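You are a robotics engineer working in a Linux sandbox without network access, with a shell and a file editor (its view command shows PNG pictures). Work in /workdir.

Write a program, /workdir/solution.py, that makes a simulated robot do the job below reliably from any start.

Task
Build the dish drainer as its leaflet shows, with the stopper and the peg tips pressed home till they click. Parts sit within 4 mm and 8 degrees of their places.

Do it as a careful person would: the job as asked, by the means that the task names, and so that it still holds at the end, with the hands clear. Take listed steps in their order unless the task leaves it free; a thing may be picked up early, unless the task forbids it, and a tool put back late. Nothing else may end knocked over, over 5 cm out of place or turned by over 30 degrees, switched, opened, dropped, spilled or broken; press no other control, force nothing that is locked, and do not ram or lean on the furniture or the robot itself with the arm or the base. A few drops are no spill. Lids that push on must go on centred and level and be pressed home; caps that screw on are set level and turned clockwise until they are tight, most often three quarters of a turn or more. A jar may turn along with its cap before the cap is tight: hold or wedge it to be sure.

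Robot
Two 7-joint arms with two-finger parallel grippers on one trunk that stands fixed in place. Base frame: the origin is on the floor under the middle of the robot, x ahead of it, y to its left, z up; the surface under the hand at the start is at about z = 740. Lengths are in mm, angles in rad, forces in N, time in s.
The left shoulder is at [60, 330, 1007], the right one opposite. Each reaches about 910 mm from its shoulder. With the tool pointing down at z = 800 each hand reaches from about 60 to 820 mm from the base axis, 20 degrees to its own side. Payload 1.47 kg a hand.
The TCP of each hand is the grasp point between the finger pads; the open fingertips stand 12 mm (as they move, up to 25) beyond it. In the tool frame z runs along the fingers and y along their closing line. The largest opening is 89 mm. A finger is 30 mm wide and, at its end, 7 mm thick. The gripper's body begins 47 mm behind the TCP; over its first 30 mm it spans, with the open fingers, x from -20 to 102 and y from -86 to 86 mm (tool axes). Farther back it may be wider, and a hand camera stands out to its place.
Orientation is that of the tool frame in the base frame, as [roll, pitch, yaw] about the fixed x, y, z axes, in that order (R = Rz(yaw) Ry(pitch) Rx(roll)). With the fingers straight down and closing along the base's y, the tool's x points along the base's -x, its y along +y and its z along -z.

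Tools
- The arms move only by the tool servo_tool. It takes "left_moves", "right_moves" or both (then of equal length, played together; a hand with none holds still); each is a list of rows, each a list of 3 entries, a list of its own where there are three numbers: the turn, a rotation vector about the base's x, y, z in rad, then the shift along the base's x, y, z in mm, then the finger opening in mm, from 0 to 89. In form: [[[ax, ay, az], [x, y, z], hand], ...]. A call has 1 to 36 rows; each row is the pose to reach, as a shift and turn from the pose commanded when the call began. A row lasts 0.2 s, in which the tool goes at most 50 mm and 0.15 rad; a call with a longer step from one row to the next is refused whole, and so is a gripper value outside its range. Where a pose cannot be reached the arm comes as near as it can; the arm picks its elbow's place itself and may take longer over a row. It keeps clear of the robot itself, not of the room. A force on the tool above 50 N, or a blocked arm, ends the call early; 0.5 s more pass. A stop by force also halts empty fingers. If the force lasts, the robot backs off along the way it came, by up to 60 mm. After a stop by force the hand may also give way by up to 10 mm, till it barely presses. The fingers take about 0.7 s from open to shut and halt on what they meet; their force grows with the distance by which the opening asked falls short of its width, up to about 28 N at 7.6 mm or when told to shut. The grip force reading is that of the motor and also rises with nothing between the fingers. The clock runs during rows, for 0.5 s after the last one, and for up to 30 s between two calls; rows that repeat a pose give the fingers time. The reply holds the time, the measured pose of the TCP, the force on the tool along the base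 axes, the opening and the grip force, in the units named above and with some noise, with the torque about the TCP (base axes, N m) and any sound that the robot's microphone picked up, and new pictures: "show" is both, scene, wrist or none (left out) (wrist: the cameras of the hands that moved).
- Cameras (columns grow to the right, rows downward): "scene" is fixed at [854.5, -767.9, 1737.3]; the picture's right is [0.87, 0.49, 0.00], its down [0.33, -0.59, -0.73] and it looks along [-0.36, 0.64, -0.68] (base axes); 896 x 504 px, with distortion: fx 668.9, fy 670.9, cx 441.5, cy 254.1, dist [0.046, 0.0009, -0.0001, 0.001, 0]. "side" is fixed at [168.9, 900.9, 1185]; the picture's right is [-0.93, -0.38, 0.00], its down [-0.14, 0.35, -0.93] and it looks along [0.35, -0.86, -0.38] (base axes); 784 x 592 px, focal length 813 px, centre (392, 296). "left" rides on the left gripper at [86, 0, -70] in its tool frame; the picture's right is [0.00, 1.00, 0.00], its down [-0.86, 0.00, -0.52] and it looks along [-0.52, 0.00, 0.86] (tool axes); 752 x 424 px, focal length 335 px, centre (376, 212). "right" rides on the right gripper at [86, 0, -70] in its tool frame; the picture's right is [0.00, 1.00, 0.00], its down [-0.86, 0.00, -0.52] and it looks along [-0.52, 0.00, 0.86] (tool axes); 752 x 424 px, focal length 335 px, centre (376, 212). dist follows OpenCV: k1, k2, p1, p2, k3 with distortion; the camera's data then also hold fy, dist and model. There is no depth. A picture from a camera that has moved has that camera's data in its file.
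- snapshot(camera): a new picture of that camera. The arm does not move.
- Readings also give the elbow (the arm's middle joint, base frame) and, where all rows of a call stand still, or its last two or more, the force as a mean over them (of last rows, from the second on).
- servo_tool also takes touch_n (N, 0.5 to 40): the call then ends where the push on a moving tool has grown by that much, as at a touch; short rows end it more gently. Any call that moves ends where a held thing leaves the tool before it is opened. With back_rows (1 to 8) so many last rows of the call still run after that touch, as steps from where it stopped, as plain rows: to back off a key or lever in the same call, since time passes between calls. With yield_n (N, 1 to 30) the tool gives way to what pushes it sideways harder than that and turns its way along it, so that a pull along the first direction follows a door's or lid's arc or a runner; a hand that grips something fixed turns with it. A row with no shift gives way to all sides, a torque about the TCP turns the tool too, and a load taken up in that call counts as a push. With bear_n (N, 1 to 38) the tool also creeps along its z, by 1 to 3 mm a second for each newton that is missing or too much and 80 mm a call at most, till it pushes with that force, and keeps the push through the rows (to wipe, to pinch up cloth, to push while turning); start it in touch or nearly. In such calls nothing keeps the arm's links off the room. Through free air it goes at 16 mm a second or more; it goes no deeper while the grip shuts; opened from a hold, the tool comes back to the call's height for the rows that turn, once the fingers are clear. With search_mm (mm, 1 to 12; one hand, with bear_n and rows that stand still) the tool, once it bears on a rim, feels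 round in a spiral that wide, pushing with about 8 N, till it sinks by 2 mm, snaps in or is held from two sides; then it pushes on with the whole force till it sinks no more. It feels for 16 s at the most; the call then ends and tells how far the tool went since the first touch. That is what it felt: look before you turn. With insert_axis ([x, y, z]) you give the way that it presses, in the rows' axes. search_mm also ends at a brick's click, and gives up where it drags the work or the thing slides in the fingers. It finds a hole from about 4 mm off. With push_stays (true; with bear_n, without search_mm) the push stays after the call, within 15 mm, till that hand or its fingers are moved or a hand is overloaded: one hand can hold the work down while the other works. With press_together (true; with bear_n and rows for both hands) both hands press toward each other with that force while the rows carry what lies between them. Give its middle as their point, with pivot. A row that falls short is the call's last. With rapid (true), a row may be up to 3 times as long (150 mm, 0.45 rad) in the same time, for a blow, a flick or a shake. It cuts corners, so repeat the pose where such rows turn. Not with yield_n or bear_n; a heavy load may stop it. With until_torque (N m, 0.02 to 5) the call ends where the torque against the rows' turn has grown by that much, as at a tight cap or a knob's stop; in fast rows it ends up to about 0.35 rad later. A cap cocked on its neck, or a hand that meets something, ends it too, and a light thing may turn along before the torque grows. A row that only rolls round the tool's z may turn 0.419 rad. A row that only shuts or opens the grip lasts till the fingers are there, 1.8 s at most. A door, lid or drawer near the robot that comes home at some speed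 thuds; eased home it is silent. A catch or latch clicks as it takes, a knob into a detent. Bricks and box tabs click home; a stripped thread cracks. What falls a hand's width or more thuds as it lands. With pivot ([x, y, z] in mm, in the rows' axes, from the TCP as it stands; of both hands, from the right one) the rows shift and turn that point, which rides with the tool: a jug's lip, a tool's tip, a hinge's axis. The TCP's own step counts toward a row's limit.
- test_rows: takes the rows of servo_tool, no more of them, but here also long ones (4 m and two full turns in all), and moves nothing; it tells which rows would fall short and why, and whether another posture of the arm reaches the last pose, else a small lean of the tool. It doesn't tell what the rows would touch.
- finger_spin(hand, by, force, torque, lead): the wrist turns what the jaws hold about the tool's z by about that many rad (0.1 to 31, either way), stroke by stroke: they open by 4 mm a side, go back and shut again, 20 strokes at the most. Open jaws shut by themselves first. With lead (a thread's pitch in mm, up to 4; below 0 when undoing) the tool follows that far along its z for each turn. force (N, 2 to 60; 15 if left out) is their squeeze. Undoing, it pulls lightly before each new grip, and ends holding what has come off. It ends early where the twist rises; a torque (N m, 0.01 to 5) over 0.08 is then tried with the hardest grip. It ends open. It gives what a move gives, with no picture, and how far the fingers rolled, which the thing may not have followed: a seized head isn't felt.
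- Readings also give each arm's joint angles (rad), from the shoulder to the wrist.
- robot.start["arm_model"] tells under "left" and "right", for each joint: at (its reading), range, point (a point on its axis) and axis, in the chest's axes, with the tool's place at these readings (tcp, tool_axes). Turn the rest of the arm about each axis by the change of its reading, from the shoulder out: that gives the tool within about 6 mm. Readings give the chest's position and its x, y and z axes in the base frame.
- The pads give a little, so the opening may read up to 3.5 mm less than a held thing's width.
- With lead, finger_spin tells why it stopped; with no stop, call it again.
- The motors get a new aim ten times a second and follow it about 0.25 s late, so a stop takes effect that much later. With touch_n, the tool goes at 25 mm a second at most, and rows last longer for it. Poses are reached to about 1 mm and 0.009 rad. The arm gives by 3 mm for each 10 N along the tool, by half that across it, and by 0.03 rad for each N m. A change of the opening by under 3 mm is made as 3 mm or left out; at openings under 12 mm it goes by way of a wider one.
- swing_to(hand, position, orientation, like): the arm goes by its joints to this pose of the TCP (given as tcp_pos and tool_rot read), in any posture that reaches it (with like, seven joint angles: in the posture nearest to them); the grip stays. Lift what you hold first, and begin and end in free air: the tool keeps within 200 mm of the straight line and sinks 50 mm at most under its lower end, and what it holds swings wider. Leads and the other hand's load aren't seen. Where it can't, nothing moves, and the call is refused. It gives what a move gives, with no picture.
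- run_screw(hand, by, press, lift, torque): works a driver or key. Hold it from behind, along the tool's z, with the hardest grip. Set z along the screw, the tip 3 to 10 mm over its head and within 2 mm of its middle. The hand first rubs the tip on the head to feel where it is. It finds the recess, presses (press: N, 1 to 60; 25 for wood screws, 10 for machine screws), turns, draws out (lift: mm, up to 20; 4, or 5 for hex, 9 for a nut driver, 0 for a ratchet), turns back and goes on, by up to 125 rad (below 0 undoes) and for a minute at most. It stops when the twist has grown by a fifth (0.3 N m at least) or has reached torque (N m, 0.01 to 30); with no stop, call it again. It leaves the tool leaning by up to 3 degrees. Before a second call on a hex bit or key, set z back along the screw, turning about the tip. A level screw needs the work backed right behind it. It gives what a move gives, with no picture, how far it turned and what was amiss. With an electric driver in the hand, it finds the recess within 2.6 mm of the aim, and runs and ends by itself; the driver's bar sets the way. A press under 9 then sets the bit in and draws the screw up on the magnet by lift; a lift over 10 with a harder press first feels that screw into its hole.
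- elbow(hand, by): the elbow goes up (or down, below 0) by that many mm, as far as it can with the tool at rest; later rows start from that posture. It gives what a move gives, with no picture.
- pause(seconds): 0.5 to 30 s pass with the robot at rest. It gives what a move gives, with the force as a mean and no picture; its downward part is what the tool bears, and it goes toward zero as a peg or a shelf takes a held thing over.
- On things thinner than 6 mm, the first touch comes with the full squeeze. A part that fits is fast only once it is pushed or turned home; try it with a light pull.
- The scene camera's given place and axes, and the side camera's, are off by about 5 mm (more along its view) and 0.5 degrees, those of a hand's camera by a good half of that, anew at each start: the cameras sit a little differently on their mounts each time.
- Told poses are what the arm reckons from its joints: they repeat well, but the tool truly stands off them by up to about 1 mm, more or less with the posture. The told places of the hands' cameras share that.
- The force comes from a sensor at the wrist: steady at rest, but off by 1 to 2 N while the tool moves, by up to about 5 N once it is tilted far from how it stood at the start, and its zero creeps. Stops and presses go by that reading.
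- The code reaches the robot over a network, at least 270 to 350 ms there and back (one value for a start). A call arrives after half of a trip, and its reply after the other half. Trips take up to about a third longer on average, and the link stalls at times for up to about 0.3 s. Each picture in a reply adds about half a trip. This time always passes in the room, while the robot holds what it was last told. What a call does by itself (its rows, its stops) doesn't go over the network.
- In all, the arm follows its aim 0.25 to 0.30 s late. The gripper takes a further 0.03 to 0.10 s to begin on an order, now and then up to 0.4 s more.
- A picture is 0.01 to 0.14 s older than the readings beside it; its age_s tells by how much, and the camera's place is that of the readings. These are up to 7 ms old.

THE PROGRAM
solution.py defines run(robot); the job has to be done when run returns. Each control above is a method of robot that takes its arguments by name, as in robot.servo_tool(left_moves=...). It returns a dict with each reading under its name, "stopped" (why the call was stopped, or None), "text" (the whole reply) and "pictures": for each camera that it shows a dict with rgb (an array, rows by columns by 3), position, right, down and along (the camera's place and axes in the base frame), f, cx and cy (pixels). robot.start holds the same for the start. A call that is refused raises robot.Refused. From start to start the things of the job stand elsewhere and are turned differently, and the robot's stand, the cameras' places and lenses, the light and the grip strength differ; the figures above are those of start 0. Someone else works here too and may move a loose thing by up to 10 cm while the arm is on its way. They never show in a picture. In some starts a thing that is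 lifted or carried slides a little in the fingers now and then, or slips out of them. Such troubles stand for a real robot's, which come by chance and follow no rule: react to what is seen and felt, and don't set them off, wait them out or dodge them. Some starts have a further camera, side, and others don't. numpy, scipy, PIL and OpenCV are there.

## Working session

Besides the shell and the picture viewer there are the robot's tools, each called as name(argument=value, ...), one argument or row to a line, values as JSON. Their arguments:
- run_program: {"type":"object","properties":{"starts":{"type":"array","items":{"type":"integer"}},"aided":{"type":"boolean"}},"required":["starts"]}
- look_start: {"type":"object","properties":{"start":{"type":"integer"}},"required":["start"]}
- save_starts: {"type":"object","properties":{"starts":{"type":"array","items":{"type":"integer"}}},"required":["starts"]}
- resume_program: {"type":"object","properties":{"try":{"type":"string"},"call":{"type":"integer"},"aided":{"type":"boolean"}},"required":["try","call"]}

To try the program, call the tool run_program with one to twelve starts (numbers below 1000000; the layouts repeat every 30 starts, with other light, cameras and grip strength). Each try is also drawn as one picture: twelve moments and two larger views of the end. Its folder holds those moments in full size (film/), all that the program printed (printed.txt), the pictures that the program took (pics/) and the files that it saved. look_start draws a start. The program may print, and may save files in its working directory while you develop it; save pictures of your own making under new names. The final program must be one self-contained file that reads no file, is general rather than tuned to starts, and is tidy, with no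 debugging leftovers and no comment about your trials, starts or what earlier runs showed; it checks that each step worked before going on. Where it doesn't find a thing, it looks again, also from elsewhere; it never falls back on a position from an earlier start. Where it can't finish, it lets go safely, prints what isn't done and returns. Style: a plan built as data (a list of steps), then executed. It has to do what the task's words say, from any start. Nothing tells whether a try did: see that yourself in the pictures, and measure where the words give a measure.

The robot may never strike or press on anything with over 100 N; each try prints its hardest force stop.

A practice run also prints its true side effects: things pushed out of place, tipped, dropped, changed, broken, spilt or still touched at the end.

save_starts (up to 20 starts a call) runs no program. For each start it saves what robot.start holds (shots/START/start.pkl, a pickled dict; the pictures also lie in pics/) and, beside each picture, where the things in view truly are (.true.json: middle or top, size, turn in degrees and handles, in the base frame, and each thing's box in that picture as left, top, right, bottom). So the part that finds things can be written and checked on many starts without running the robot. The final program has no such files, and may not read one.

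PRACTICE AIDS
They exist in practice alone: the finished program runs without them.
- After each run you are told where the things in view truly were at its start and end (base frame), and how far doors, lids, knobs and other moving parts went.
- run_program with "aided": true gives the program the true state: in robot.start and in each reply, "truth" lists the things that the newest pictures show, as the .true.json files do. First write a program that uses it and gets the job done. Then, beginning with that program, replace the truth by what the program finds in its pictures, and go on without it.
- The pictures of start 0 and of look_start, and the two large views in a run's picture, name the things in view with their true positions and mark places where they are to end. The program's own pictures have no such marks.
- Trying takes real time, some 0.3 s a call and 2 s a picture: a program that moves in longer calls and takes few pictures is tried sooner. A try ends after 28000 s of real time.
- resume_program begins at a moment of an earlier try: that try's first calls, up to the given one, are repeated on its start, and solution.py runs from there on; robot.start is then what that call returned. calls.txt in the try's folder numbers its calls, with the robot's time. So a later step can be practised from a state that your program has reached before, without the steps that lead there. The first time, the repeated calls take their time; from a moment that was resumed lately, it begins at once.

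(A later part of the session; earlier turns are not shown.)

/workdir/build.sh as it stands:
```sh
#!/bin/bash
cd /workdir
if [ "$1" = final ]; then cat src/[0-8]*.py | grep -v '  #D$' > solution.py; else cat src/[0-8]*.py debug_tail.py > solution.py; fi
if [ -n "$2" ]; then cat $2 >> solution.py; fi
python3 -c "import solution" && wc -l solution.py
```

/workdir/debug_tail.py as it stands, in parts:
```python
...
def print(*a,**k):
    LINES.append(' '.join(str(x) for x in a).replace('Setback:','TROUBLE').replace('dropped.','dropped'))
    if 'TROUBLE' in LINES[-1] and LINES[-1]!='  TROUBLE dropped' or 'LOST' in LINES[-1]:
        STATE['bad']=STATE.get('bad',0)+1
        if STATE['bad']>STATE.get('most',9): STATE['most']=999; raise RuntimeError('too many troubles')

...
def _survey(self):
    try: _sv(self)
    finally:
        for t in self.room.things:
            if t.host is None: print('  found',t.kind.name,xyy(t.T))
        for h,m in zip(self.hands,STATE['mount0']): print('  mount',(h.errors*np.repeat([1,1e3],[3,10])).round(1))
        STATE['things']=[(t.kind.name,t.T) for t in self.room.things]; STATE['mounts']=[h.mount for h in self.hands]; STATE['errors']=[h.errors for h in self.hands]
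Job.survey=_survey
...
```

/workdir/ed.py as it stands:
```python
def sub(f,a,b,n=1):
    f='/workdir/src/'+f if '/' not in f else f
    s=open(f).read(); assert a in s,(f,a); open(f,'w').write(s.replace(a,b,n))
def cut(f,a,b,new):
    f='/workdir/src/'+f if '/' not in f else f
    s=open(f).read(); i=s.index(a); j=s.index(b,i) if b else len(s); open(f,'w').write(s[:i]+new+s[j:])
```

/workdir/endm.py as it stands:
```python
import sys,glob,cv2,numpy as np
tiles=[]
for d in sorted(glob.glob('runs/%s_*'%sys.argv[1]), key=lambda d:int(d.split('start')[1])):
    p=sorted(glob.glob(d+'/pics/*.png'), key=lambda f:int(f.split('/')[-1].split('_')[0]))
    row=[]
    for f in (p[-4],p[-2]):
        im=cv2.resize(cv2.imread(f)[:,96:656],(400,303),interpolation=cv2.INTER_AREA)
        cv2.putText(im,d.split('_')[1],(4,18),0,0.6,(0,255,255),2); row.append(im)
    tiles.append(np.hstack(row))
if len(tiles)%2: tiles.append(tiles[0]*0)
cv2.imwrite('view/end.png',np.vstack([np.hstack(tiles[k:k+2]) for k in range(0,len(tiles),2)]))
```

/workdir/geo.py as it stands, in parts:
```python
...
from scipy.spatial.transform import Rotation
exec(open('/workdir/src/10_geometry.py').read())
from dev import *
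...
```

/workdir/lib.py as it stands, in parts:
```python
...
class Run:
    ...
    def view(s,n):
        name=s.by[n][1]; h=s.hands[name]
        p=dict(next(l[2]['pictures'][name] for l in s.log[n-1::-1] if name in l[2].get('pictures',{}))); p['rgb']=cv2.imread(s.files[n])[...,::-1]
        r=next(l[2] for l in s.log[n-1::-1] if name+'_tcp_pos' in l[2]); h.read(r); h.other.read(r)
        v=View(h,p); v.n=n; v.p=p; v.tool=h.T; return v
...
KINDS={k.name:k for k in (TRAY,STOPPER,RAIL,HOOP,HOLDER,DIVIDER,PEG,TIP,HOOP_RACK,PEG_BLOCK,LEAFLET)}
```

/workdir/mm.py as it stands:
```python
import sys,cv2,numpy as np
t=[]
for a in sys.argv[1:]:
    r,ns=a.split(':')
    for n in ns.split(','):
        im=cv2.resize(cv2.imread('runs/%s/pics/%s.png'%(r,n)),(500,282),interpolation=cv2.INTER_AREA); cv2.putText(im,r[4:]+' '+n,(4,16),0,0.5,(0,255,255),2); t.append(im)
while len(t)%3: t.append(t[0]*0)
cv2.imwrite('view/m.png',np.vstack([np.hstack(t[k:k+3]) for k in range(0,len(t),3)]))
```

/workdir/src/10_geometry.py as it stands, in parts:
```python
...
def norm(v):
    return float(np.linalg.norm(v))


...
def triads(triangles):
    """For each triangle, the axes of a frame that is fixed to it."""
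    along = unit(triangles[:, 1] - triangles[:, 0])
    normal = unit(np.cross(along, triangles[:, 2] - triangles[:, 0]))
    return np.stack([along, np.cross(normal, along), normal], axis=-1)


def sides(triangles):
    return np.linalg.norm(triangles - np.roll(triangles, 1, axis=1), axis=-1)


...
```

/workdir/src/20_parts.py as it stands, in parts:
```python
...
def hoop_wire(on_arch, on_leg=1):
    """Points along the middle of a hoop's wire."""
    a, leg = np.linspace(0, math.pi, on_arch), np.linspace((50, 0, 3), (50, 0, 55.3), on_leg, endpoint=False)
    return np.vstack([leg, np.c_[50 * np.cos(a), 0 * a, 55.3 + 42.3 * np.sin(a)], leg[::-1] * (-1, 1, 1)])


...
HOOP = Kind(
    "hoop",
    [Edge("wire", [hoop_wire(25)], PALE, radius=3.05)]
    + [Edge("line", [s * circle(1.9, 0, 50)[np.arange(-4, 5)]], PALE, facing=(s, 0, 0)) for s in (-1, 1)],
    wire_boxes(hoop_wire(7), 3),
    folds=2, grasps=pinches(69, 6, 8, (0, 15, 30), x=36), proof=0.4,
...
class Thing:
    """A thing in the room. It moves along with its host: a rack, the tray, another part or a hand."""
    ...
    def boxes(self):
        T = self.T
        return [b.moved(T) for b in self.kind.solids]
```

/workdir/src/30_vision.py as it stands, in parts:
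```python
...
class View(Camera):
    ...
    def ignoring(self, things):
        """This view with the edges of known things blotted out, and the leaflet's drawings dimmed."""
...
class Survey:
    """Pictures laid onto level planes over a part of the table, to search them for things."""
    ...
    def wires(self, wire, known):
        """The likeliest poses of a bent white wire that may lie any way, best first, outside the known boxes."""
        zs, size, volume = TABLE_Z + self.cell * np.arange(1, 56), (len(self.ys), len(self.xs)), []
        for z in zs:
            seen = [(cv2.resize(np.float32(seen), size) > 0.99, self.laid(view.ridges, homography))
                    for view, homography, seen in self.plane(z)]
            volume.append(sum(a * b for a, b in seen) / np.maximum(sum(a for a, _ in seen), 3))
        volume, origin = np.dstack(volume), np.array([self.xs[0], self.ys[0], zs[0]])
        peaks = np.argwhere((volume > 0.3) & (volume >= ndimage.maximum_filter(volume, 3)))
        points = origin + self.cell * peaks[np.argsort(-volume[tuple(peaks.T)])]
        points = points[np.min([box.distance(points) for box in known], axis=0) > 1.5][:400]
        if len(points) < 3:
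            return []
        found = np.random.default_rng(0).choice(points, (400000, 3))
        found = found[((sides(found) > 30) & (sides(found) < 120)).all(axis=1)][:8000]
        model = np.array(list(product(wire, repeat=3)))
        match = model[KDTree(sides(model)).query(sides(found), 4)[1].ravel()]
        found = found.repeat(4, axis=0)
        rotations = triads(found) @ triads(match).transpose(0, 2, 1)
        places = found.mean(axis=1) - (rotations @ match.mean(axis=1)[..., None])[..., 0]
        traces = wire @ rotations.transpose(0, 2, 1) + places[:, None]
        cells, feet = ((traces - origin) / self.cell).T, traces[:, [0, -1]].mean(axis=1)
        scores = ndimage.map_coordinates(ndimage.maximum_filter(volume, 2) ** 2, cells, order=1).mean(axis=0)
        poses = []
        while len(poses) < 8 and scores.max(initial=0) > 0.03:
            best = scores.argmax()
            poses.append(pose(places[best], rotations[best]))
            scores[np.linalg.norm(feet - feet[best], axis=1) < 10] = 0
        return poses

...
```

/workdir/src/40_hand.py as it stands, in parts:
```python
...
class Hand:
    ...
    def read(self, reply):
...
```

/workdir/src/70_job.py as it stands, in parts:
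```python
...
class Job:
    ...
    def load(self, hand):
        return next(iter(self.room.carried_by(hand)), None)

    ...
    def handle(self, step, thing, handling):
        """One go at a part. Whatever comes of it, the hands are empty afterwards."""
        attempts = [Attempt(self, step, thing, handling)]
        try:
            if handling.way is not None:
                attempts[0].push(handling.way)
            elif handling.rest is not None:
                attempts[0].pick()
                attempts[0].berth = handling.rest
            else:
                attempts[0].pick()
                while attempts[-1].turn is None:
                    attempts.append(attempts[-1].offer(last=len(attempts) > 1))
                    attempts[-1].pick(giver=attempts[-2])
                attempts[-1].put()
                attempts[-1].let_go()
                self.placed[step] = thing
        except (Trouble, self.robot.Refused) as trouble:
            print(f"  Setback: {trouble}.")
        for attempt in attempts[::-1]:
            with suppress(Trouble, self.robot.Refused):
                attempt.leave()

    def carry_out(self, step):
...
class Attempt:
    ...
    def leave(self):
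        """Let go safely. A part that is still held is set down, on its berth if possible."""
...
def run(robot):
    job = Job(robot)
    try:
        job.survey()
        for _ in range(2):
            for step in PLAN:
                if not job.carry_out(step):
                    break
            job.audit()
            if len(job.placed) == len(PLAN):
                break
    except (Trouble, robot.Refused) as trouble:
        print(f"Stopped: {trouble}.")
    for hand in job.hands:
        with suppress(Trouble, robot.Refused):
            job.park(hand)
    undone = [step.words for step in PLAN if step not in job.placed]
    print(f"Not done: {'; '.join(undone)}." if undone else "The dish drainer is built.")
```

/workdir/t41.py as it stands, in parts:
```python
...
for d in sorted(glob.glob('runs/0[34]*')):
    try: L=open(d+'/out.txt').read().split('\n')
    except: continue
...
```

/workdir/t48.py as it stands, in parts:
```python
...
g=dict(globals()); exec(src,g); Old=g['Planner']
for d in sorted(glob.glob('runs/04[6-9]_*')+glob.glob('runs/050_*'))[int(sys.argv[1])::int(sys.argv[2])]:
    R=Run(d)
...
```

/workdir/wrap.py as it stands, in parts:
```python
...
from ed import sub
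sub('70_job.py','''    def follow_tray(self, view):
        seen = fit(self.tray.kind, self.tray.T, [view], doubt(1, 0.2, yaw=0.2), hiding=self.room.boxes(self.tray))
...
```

View /workdir/runs/056_start107/film.png

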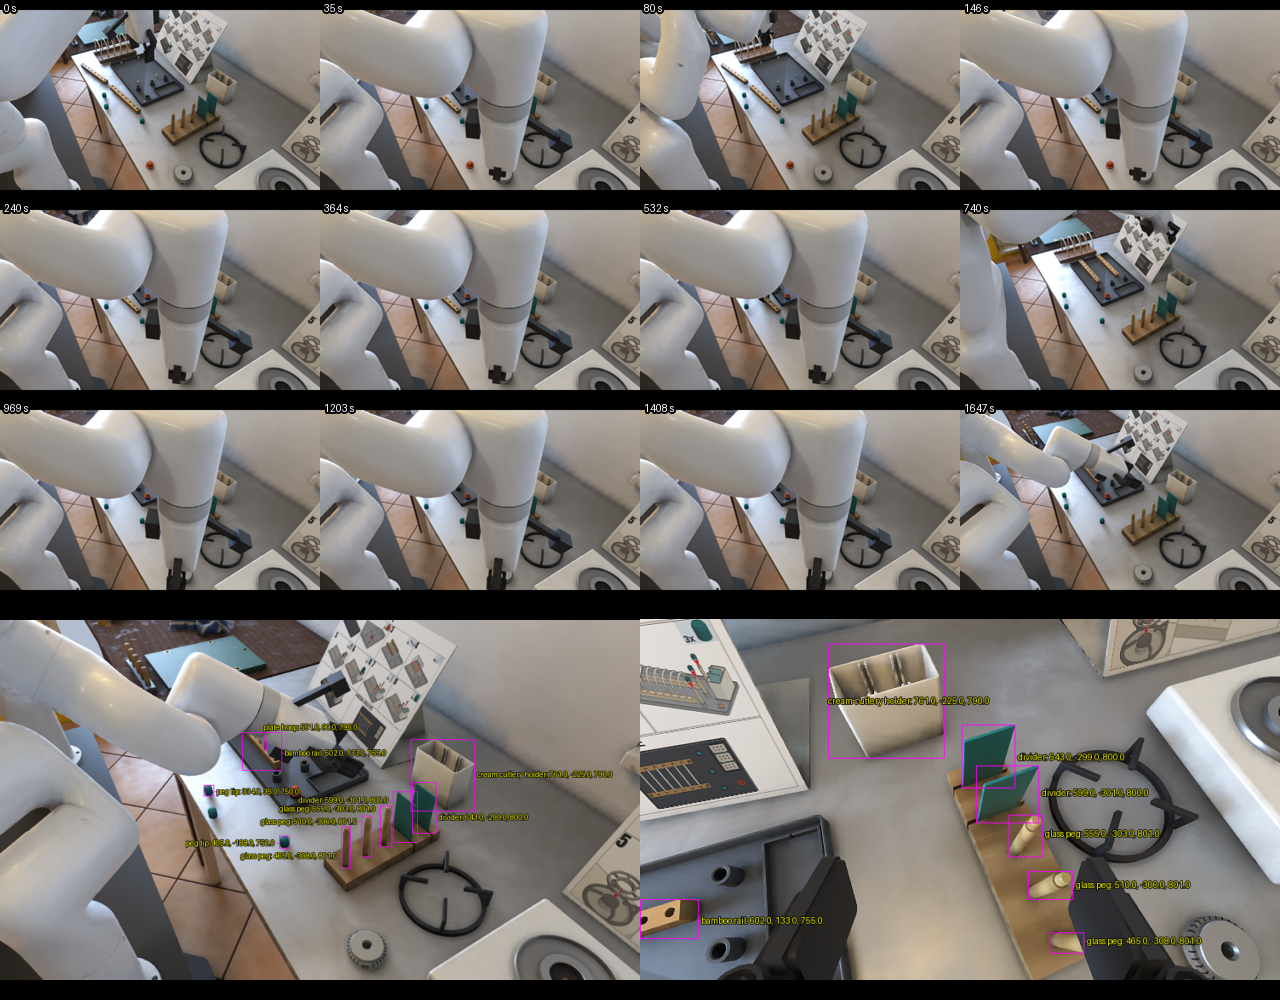

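```bash
cd /workdir && python3 - <<'EOF'
import json,glob
for s,a,b in ((107,250,420),(109,520,720)):
    d='runs/056_start%d'%s
    p=sorted(glob.glob(d+'/pics/*.json'), key=lambda f:int(f.split('/')[-1].split('_')[0]))
    for f in p:
        j=json.load(open(f)); n=int(f.split('/')[-1].split('_')[0])
        if a<n<b: print(f.split('/')[-1][:-5],[round(x) for x in j['position']],end='; ')
    print('\n')
EOF
```

```text
251_left [601, 48, 906]; 255_left [413, -117, 899]; 258_left [415, -117, 839]; 266_left [502, 47, 882]; 268_left [503, 48, 860]; 274_left [502, 48, 878]; 280_left [430, 477, 968]; 283_left [435, 476, 908]; 295_left [554, 67, 1081]; 300_left [666, 138, 1053]; 304_left [558, -68, 1052]; 308_left [442, 70, 1052]; 316_left [471, 242, 1090]; 320_left [415, 375, 1063]; 324_left [366, 141, 1062]; 329_left [440, 110, 1061]; 337_right [421, 1, 1090]; 341_right [551, -42, 1061]; 345_right [390, 135, 1062]; 354_right [355, 23, 1061]; 363_right [714, -146, 1039]; 367_right [767, -199, 1024]; 371_right [732, -74, 1023]; 375_right [637, -141, 1022]; 383_right [482, -317, 1090]; 387_right [493, -437, 1062]; 391_right [486, -198, 1061]; 395_right [501, -226, 1060]; 403_left [481, 322, 1090]; 407_left [491, 440, 1062]; 411_left [487, 200, 1062]; 415_left [500, 231, 1061]; 

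522_right [460, -207, 970]; 525_right [460, -208, 910]; 533_right [491, 101, 958]; 535_right [490, 101, 937]; 541_right [491, 102, 964]; 547_right [320, 239, 898]; 550_right [320, 239, 839]; 561_right [644, 41, 984]; 571_left [503, 114, 1080]; 575_left [614, 189, 1054]; 579_left [512, -20, 1054]; 583_left [445, 76, 1051]; 591_left [560, 39, 1091]; 595_left [679, 108, 1063]; 599_left [558, -99, 1063]; 603_left [432, 55, 1060]; 610_left [542, 34, 1045]; 615_left [642, 90, 1021]; 619_left [539, -79, 1022]; 623_left [435, 52, 1018]; 631_right [325, 184, 898]; 634_right [325, 185, 839]; 644_right [644, 40, 985]; 646_right [660, 40, 963]; 654_right [664, 41, 975]; 660_right [443, -66, 899]; 663_right [444, -66, 838]; 672_right [574, 39, 984]; 674_right [589, 40, 963]; 682_right [590, 43, 976]; 690_left [503, 113, 1081]; 694_left [614, 188, 1054]; 698_left [512, -20, 1054]; 702_left [447, 76, 1052]; 709_left [542, 35, 1091]; 713_left [663, 100, 1062]; 717_left [538, -102, 1063]; 
```

```bash
cd /workdir && cat > e.py <<'EOF'
from ed import *
sub('10_geometry.py', '''def sides(triangles):''', '''def stout(triangles):
    """Those of the triangles that are far enough from a straight line to fix a frame."""
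    spanned = np.cross(triangles[:, 1] - triangles[:, 0], triangles[:, 2] - triangles[:, 0])
    return triangles[np.linalg.norm(spanned, axis=-1) > 50]


def sides(triangles):''')
sub('30_vision.py', '''        found = np.random.default_rng(0).choice(points, (400000, 3))
''', '''        found = stout(np.random.default_rng(0).choice(points, (400000, 3)))
''')
sub('30_vision.py', '''        model = np.array(list(product(wire, repeat=3)))
''', '''        model = stout(np.array(list(product(wire, repeat=3))))
''')
sub('70_job.py', '''        for attempt in attempts[::-1]:
            with suppress(Trouble, self.robot.Refused):
                attempt.leave()
''', '''        finally:
            for attempt in attempts[::-1]:
                with suppress(Trouble, self.robot.Refused):
                    attempt.leave()
''')
sub('70_job.py', '''    except (Trouble, robot.Refused) as trouble:
        print(f"Stopped: {trouble}.")''', '''    except (Trouble, robot.Refused, ValueError) as trouble:
        print(f"Stopped: {trouble}.")''')
EOF
python3 e.py && cat > t49.py <<'EOF'
from lib import *
import os
new=stout
for d in sorted(glob.glob('runs/04[0-9]_*')+glob.glob('runs/050_*')):
    if not os.path.exists(d+'/out.txt') or 'FOUND hoop' not in open(d+'/out.txt').read(): continue
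    try:
        R=Run(d); notes=[n for n in R.notes if n[0]=='hoop']
        name,T,ns,things=notes[0]; want=notes[1][1]
        known=[Thing(KINDS[k],X) for k,X in things]; views=[R.view(n).ignoring(known) for n in ns]
    except Exception as e: print(d,'skip',repr(e)[:60]); continue
    m=(T@HOOP.middle)[:2,3]; out=[]
    for stout in (lambda t:t,new):
        P=Survey(views,m-330,m+330).wires(hoop_wire(17,6),[b for t in known for b in t.boxes()])
        off=[norm((p@HOOP.middle)[:3,3]-(want@HOOP.middle)[:3,3]) for p in P]
        out.append((len(P),int(np.argmin(off)) if off else None,round(min(off+[999]),1),round(min([np.linalg.det(p) for p in P]+[1]),3)))
    print(d[5:],'old',out[0],'new',out[1],flush=True)
class Fake(Survey): pass
e=np.zeros((0,3,3)); print(new(e).shape, KDTree(sides(new(np.array(list(product(hoop_wire(17,6),repeat=3)))))).query(sides(e),4)[1].shape, triads(e).shape)
M=new(np.array(list(product(hoop_wire(17,6),repeat=3)))); print('least det',np.linalg.det(triads(M)).min(), 'before',np.linalg.det(triads(np.array(list(product(hoop_wire(17,6),repeat=3))))).min())
EOF
timeout 280 python3 t49.py; python3 mm.py 056_start109:561_right,610_left,619_left
```

```text
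048_start73 old (8, 0, 3.6, np.float64(1.0)) new (8, 0, 3.6, np.float64(1.0))
050_start85 old (8, 0, 2.8, np.float64(1.0)) new (8, 0, 2.8, np.float64(1.0))
(0, 3, 3) (0, 4) (0, 3, 3)
least det 0.9999999999999997 before 0.0
```

View /workdir/view/m.png

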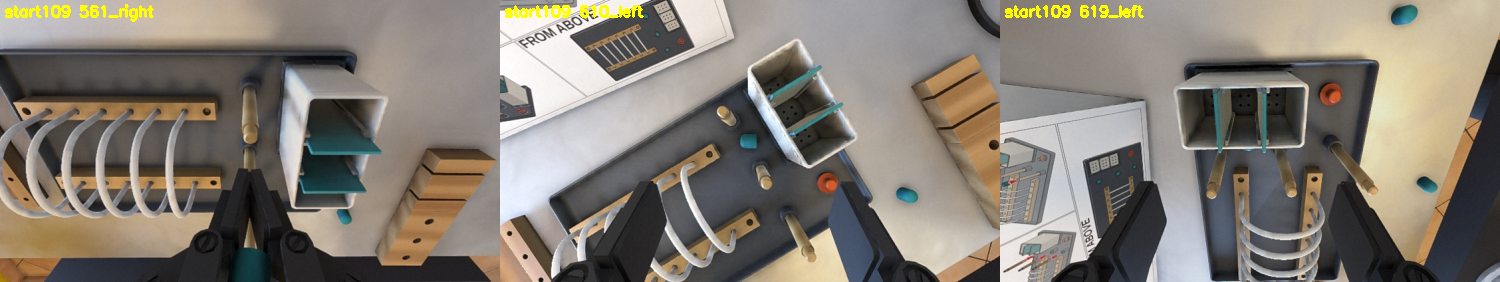

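```bash
cd /workdir && ./build.sh final && wc -l solution.py && awk 'length>120' solution.py | wc -l && grep -n "NOTES\|xyy\|STATE" solution.py | head; python3 -c "import ast;ast.parse(open('solution.py').read())" && cp solution.py final_v5.py && diff final_v4.py final_v5.py
```

```text
2295 solution.py
2295 solution.py
0
99a100,105
> def stout(triangles):
>     """Those of the triangles that are far enough from a straight line to fix a frame."""
>     spanned = np.cross(triangles[:, 1] - triangles[:, 0], triangles[:, 2] - triangles[:, 0])
>     return triangles[np.linalg.norm(spanned, axis=-1) > 50]
> 
> 
881c887
<         found = np.random.default_rng(0).choice(points, (400000, 3))
---
>         found = stout(np.random.default_rng(0).choice(points, (400000, 3)))
883c889
<         model = np.array(list(product(wire, repeat=3)))
---
>         model = stout(np.array(list(product(wire, repeat=3))))
1954,1956c1960,1963
<         for attempt in attempts[::-1]:
<             with suppress(Trouble, self.robot.Refused):
<                 attempt.leave()
---
>         finally:
>             for attempt in attempts[::-1]:
>                 with suppress(Trouble, self.robot.Refused):
>                     attempt.leave()
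2282c2289
<     except (Trouble, robot.Refused) as trouble:
---
>     except (Trouble, robot.Refused, ValueError) as trouble:
```

run_program(
  starts=[114,115,116,117,118,119],
)

```text
start 114: the program ran to its end; ended at 1367 s after 689 calls; force stops 0; side effects: none; picture: runs/057_start114/film.png
truly, at the start (base frame, mm): bamboo rail middle [439.0, 325.0, 750.0], turned -106.0 degrees; bamboo rail middle [412.0, -49.0, 750.0], turned -72.0 degrees; plate hoop middle [548.0, 477.0, 794.0], turned -18.0 degrees; plate hoop middle [582.0, 466.0, 794.0], turned -18.0 degrees; plate hoop middle [617.0, 455.0, 794.0], turned -18.0 degrees; plate hoop middle [651.0, 444.0, 794.0], turned -18.0 degrees; plate hoop middle [685.0, 433.0, 794.0], turned -18.0 degrees; plate hoop middle [720.0, 422.0, 794.0], turned -18.0 degrees; glass peg middle [701.0, -181.0, 801.0], turned 87.0 degrees; glass peg middle [656.0, -179.0, 801.0], turned 87.0 degrees; glass peg middle [611.0, -177.0, 801.0], turned 87.0 degrees; cream cutlery holder middle [649.0, -79.0, 790.0], turned -83.0 degrees; divider middle [744.0, -183.0, 800.0], turned -93.0 degrees; divider middle [789.0, -185.0, 800.0], turned -93.0 degrees; peg tip middle [538.0, -55.0, 750.0], turned -46.0 degrees; peg tip middle [503.0, -128.0, 750.0], turned 8.0 degrees
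truly, at the end (base frame, mm): bamboo rail middle [553.0, 233.0, 755.0], turned 90.0 degrees; bamboo rail middle [653.0, 233.0, 755.0], turned -90.0 degrees; plate hoop middle [604.0, 305.0, 795.0], turned -90.0 degrees; plate hoop middle [602.0, 276.0, 795.0], turned -90.0 degrees; plate hoop middle [602.0, 247.0, 795.0], turned -90.0 degrees; plate hoop middle [603.0, 218.0, 795.0], turned -90.0 degrees; plate hoop middle [602.0, 190.0, 795.0], turned -90.0 degrees; plate hoop middle [603.0, 160.0, 795.0], turned -90.0 degrees; glass peg middle [530.0, 91.0, 802.0], turned 118.0 degrees; glass peg middle [602.0, 90.0, 802.0], turned 156.0 degrees; glass peg middle [674.0, 90.0, 802.0], turned 56.0 degrees; cream cutlery holder middle [645.0, 25.0, 795.0], turned -90.0 degrees; divider middle [662.0, 25.0, 805.0], turned -90.0 degrees; divider middle [627.0, 25.0, 805.0], turned -90.0 degrees; peg tip middle [530.0, 90.0, 858.0], turned 12.0 degrees; peg tip middle [602.0, 90.0, 858.0], turned 58.0 degrees
stopper in the drain
  Setback: the move was stopped in row 4 (right hand): the held thing left the tool; the commanded pose is now the measured one.
stopper in the drain
rail 1 on its pins
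rail 2 on its pins
hoop 1 in the rails
hoop 2 in the rails
hoop 3 in the rails
hoop 4 in the rails
hoop 5 in the rails
hoop 6 in the rails
cutlery holder in its seat
divider 1 in the holder
divider 2 in the holder
peg 1 in its socket
peg 2 in its socket
peg 3 in its socket
tip 1 on its peg
tip 2 on its peg
tip 3 on its peg
The dish drainer is built.

start 115: the program ran to its end; ended at 1334 s after 676 calls; force stops 0; side effects: none; picture: runs/057_start115/film.png
truly, at the start (base frame, mm): bamboo rail middle [475.0, 247.0, 750.0], turned -100.0 degrees; bamboo rail middle [505.0, -66.0, 750.0], turned -84.0 degrees; plate hoop middle [588.0, 360.0, 794.0], turned -7.0 degrees; plate hoop middle [624.0, 356.0, 794.0], turned -7.0 degrees; plate hoop middle [659.0, 351.0, 794.0], turned -7.0 degrees; plate hoop middle [695.0, 347.0, 794.0], turned -7.0 degrees; plate hoop middle [731.0, 342.0, 794.0], turned -7.0 degrees; plate hoop middle [767.0, 338.0, 794.0], turned -7.0 degrees; glass peg middle [743.0, -283.0, 801.0], turned 91.0 degrees; glass peg middle [698.0, -284.0, 801.0], turned 91.0 degrees; glass peg middle [653.0, -284.0, 801.0], turned 91.0 degrees; cream cutlery holder middle [684.0, -186.0, 790.0], turned -71.0 degrees; divider middle [787.0, -283.0, 800.0], turned -89.0 degrees; divider middle [832.0, -282.0, 800.0], turned -89.0 degrees; peg tip middle [896.0, -133.0, 750.0], turned -41.0 degrees; peg tip middle [515.0, 114.0, 750.0], turned 94.0 degrees
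truly, at the end (base frame, mm): bamboo rail middle [702.0, 132.0, 755.0], turned -90.0 degrees; bamboo rail middle [602.0, 133.0, 755.0], turned -90.0 degrees; plate hoop middle [652.0, 205.0, 795.0], turned -90.0 degrees; plate hoop middle [652.0, 176.0, 795.0], turned -90.0 degrees; plate hoop middle [652.0, 147.0, 795.0], turned -90.0 degrees; plate hoop middle [652.0, 118.0, 795.0], turned -90.0 degrees; plate hoop middle [652.0, 89.0, 795.0], turned 90.0 degrees; plate hoop middle [652.0, 61.0, 795.0], turned -90.0 degrees; glass peg middle [580.0, -10.0, 802.0], turned 118.0 degrees; glass peg middle [652.0, -10.0, 802.0], turned 148.0 degrees; glass peg middle [724.0, -10.0, 802.0], turned 72.0 degrees; cream cutlery holder middle [695.0, -76.0, 795.0], turned -90.0 degrees; divider middle [713.0, -76.0, 805.0], turned -90.0 degrees; divider middle [676.0, -76.0, 805.0], turned -90.0 degrees; peg tip middle [580.0, -10.0, 858.0], turned -44.0 degrees; peg tip middle [652.0, -10.0, 858.0], turned 91.0 degrees
stopper in the drain
rail 1 on its pins
rail 2 on its pins
  Setback: the rail is not where it was.
rail 2 on its pins
hoop 1 in the rails
hoop 2 in the rails
hoop 3 in the rails
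hoop 4 in the rails
hoop 5 in the rails
hoop 6 in the rails
cutlery holder in its seat
divider 1 in the holder
divider 2 in the holder
peg 1 in its socket
peg 2 in its socket
peg 3 in its socket
tip 1 on its peg
tip 2 on its peg
tip 3 on its peg
The dish drainer is built.

start 116: the program ran to its end; ended at 1094 s after 575 calls; force stops 0; side effects: none; picture: runs/057_start116/film.png
truly, at the start (base frame, mm): bamboo rail middle [461.0, 288.0, 750.0], turned -101.0 degrees; bamboo rail middle [473.0, -54.0, 750.0], turned -81.0 degrees; plate hoop middle [555.0, 385.0, 794.0], turned 7.0 degrees; plate hoop middle [591.0, 390.0, 794.0], turned 7.0 degrees; plate hoop middle [627.0, 394.0, 794.0], turned 7.0 degrees; plate hoop middle [662.0, 399.0, 794.0], turned 7.0 degrees; plate hoop middle [698.0, 403.0, 794.0], turned 7.0 degrees; plate hoop middle [734.0, 408.0, 794.0], turned 7.0 degrees; glass peg middle [657.0, -242.0, 801.0], turned 87.0 degrees; glass peg middle [612.0, -240.0, 801.0], turned 87.0 degrees; glass peg middle [567.0, -238.0, 801.0], turned 87.0 degrees; cream cutlery holder middle [644.0, -126.0, 790.0], turned -108.0 degrees; divider middle [700.0, -245.0, 800.0], turned -93.0 degrees; divider middle [745.0, -247.0, 800.0], turned -93.0 degrees; peg tip middle [468.0, -233.0, 750.0], turned -55.0 degrees; peg tip middle [832.0, -271.0, 750.0], turned -74.0 degrees
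truly, at the end (base frame, mm): bamboo rail middle [703.0, 182.0, 755.0], turned 90.0 degrees; bamboo rail middle [603.0, 182.0, 755.0], turned -90.0 degrees; plate hoop middle [652.0, 254.0, 795.0], turned 90.0 degrees; plate hoop middle [653.0, 225.0, 795.0], turned 90.0 degrees; plate hoop middle [653.0, 196.0, 795.0], turned 90.0 degrees; plate hoop middle [652.0, 167.0, 795.0], turned 90.0 degrees; plate hoop middle [652.0, 138.0, 795.0], turned 90.0 degrees; plate hoop middle [653.0, 110.0, 795.0], turned -90.0 degrees; glass peg middle [580.0, 40.0, 802.0], turned 103.0 degrees; glass peg middle [652.0, 40.0, 802.0], turned 151.0 degrees; glass peg middle [724.0, 40.0, 802.0], turned 62.0 degrees; cream cutlery holder middle [695.0, -26.0, 795.0], turned -90.0 degrees; divider middle [713.0, -26.0, 805.0], turned -90.0 degrees; divider middle [676.0, -26.0, 805.0], turned -90.0 degrees; peg tip middle [724.0, 40.0, 858.0], turned -66.0 degrees; peg tip middle [652.0, 40.0, 858.0], turned -58.0 degrees
stopper in the drain
rail 1 on its pins
rail 2 on its pins
hoop 1 in the rails
hoop 2 in the rails
hoop 3 in the rails
hoop 4 in the rails
hoop 5 in the rails
hoop 6 in the rails
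cutlery holder in its seat
divider 1 in the holder
divider 2 in the holder
peg 1 in its socket
peg 2 in its socket
peg 3 in its socket
tip 1 on its peg
tip 2 on its peg
tip 3 on its peg
The dish drainer is built.

start 117: the program ran to its end; ended at 1189 s after 603 calls; force stops 0; side effects: none; picture: runs/057_start117/film.png
truly, at the start (base frame, mm): bamboo rail middle [331.0, 212.0, 750.0], turned 91.0 degrees; bamboo rail middle [322.0, -106.0, 750.0], turned -72.0 degrees; plate hoop middle [443.0, 276.0, 794.0], turned 10.0 degrees; plate hoop middle [479.0, 283.0, 794.0], turned 10.0 degrees; plate hoop middle [514.0, 289.0, 794.0], turned 10.0 degrees; plate hoop middle [550.0, 295.0, 794.0], turned 10.0 degrees; plate hoop middle [585.0, 301.0, 794.0], turned 10.0 degrees; plate hoop middle [621.0, 307.0, 794.0], turned 10.0 degrees; glass peg middle [515.0, -362.0, 801.0], turned 92.0 degrees; glass peg middle [470.0, -364.0, 801.0], turned 92.0 degrees; glass peg middle [425.0, -365.0, 801.0], turned 92.0 degrees; cream cutlery holder middle [470.0, -256.0, 790.0], turned -79.0 degrees; divider middle [558.0, -361.0, 800.0], turned -88.0 degrees; divider middle [603.0, -360.0, 800.0], turned -88.0 degrees; peg tip middle [368.0, -262.0, 750.0], turned 136.0 degrees; peg tip middle [301.0, -294.0, 750.0], turned 10.0 degrees
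truly, at the end (base frame, mm): bamboo rail middle [452.0, 82.0, 755.0], turned 90.0 degrees; bamboo rail middle [552.0, 82.0, 755.0], turned -90.0 degrees; plate hoop middle [502.0, 154.0, 795.0], turned 90.0 degrees; plate hoop middle [501.0, 126.0, 795.0], turned 90.0 degrees; plate hoop middle [502.0, 97.0, 795.0], turned 90.0 degrees; plate hoop middle [502.0, 68.0, 795.0], turned 90.0 degrees; plate hoop middle [502.0, 38.0, 795.0], turned 90.0 degrees; plate hoop middle [502.0, 10.0, 795.0], turned 90.0 degrees; glass peg middle [430.0, -60.0, 802.0], turned 118.0 degrees; glass peg middle [502.0, -60.0, 802.0], turned 150.0 degrees; glass peg middle [574.0, -60.0, 802.0], turned 153.0 degrees; cream cutlery holder middle [545.0, -125.0, 795.0], turned -90.0 degrees; divider middle [563.0, -125.0, 805.0], turned 90.0 degrees; divider middle [527.0, -126.0, 805.0], turned 90.0 degrees; peg tip middle [502.0, -60.0, 858.0], turned 121.0 degrees; peg tip middle [574.0, -60.0, 858.0], turned 89.0 degrees
stopper in the drain
rail 1 on its pins
rail 2 on its pins
hoop 1 in the rails
hoop 2 in the rails
hoop 3 in the rails
hoop 4 in the rails
hoop 5 in the rails
hoop 6 in the rails
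cutlery holder in its seat
divider 1 in the holder
divider 2 in the holder
peg 1 in its socket
peg 2 in its socket
peg 3 in its socket
tip 1 on its peg
tip 2 on its peg
tip 3 on its peg
The dish drainer is built.

start 118: the program ran to its end; ended at 1354 s after 695 calls; force stops 0; side effects: none; picture: runs/057_start118/film.png
truly, at the start (base frame, mm): bamboo rail middle [321.0, 247.0, 750.0], turned -95.0 degrees; bamboo rail middle [315.0, -66.0, 750.0], turned -103.0 degrees; plate hoop middle [415.0, 363.0, 794.0], turned -12.0 degrees; plate hoop middle [451.0, 355.0, 794.0], turned -12.0 degrees; plate hoop middle [486.0, 348.0, 794.0], turned -12.0 degrees; plate hoop middle [521.0, 340.0, 794.0], turned -12.0 degrees; plate hoop middle [556.0, 332.0, 794.0], turned -12.0 degrees; plate hoop middle [591.0, 325.0, 794.0], turned -12.0 degrees; glass peg middle [493.0, -292.0, 801.0], turned 94.0 degrees; glass peg middle [448.0, -295.0, 801.0], turned 94.0 degrees; glass peg middle [403.0, -299.0, 801.0], turned 94.0 degrees; cream cutlery holder middle [443.0, -194.0, 790.0], turned -88.0 degrees; divider middle [536.0, -289.0, 800.0], turned -86.0 degrees; divider middle [581.0, -286.0, 800.0], turned -86.0 degrees; peg tip middle [351.0, 90.0, 750.0], turned -154.0 degrees; peg tip middle [418.0, -376.0, 750.0], turned 5.0 degrees
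truly, at the end (base frame, mm): bamboo rail middle [552.0, 132.0, 755.0], turned -90.0 degrees; bamboo rail middle [452.0, 133.0, 755.0], turned -90.0 degrees; plate hoop middle [502.0, 205.0, 795.0], turned -90.0 degrees; plate hoop middle [501.0, 176.0, 795.0], turned -90.0 degrees; plate hoop middle [502.0, 147.0, 795.0], turned -90.0 degrees; plate hoop middle [502.0, 118.0, 795.0], turned -90.0 degrees; plate hoop middle [501.0, 89.0, 795.0], turned -90.0 degrees; plate hoop middle [501.0, 60.0, 795.0], turned -90.0 degrees; glass peg middle [430.0, -10.0, 802.0], turned 133.0 degrees; glass peg middle [502.0, -10.0, 802.0], turned 151.0 degrees; glass peg middle [574.0, -10.0, 802.0], turned 145.0 degrees; cream cutlery holder middle [544.0, -76.0, 795.0], turned -90.0 degrees; divider middle [562.0, -76.0, 805.0], turned -90.0 degrees; divider middle [526.0, -77.0, 805.0], turned -92.0 degrees; peg tip middle [502.0, -10.0, 858.0], turned -122.0 degrees; peg tip middle [430.0, -10.0, 858.0], turned 1.0 degrees
stopper in the drain
rail 1 on its pins
  Setback: the fingers met something.
rail 1 on its pins
rail 2 on its pins
hoop 1 in the rails
hoop 2 in the rails
hoop 3 in the rails
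hoop 4 in the rails
hoop 5 in the rails
hoop 6 in the rails
cutlery holder in its seat
divider 1 in the holder
divider 2 in the holder
peg 1 in its socket
peg 2 in its socket
peg 3 in its socket
tip 1 on its peg
tip 2 on its peg
tip 3 on its peg
The dish drainer is built.

start 119: the program ran to its end; ended at 1035 s after 555 calls; force stops 0; side effects: none; picture: runs/057_start119/film.png
truly, at the start (base frame, mm): bamboo rail middle [395.0, 292.0, 750.0], turned -85.0 degrees; bamboo rail middle [390.0, 43.0, 750.0], turned -81.0 degrees; plate hoop middle [512.0, 425.0, 794.0], turned -4.0 degrees; plate hoop middle [548.0, 423.0, 794.0], turned -4.0 degrees; plate hoop middle [584.0, 420.0, 794.0], turned -4.0 degrees; plate hoop middle [620.0, 417.0, 794.0], turned -4.0 degrees; plate hoop middle [656.0, 414.0, 794.0], turned -4.0 degrees; plate hoop middle [692.0, 412.0, 794.0], turned -4.0 degrees; glass peg middle [645.0, -255.0, 801.0], turned 89.0 degrees; glass peg middle [600.0, -254.0, 801.0], turned 89.0 degrees; glass peg middle [555.0, -254.0, 801.0], turned 89.0 degrees; cream cutlery holder middle [501.0, -129.0, 790.0], turned -94.0 degrees; divider middle [689.0, -255.0, 800.0], turned -91.0 degrees; divider middle [734.0, -256.0, 800.0], turned -91.0 degrees; peg tip middle [327.0, 201.0, 750.0], turned 114.0 degrees; peg tip middle [386.0, -109.0, 750.0], turned 154.0 degrees
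truly, at the end (base frame, mm): bamboo rail middle [502.0, 182.0, 755.0], turned -90.0 degrees; bamboo rail middle [602.0, 182.0, 755.0], turned -90.0 degrees; plate hoop middle [552.0, 255.0, 795.0], turned -90.0 degrees; plate hoop middle [552.0, 225.0, 795.0], turned -90.0 degrees; plate hoop middle [553.0, 196.0, 795.0], turned -90.0 degrees; plate hoop middle [552.0, 168.0, 795.0], turned -90.0 degrees; plate hoop middle [552.0, 139.0, 795.0], turned -90.0 degrees; plate hoop middle [553.0, 110.0, 795.0], turned -90.0 degrees; glass peg middle [480.0, 40.0, 802.0], turned 117.0 degrees; glass peg middle [552.0, 40.0, 802.0], turned 132.0 degrees; glass peg middle [624.0, 41.0, 802.0], turned 139.0 degrees; cream cutlery holder middle [595.0, -25.0, 795.0], turned -90.0 degrees; divider middle [613.0, -26.0, 805.0], turned -90.0 degrees; divider middle [577.0, -26.0, 805.0], turned -90.0 degrees; peg tip middle [624.0, 41.0, 858.0], turned 59.0 degrees; peg tip middle [552.0, 40.0, 858.0], turned 121.0 degrees
stopper in the drain
rail 1 on its pins
rail 2 on its pins
hoop 1 in the rails
hoop 2 in the rails
hoop 3 in the rails
hoop 4 in the rails
hoop 5 in the rails
hoop 6 in the rails
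cutlery holder in its seat
divider 1 in the holder
divider 2 in the holder
peg 1 in its socket
peg 2 in its socket
peg 3 in its socket
tip 1 on its peg
tip 2 on its peg
tip 3 on its peg
The dish drainer is built.
```

```bash
cd /workdir && python3 endm.py 057
```

```text
(no output)
```

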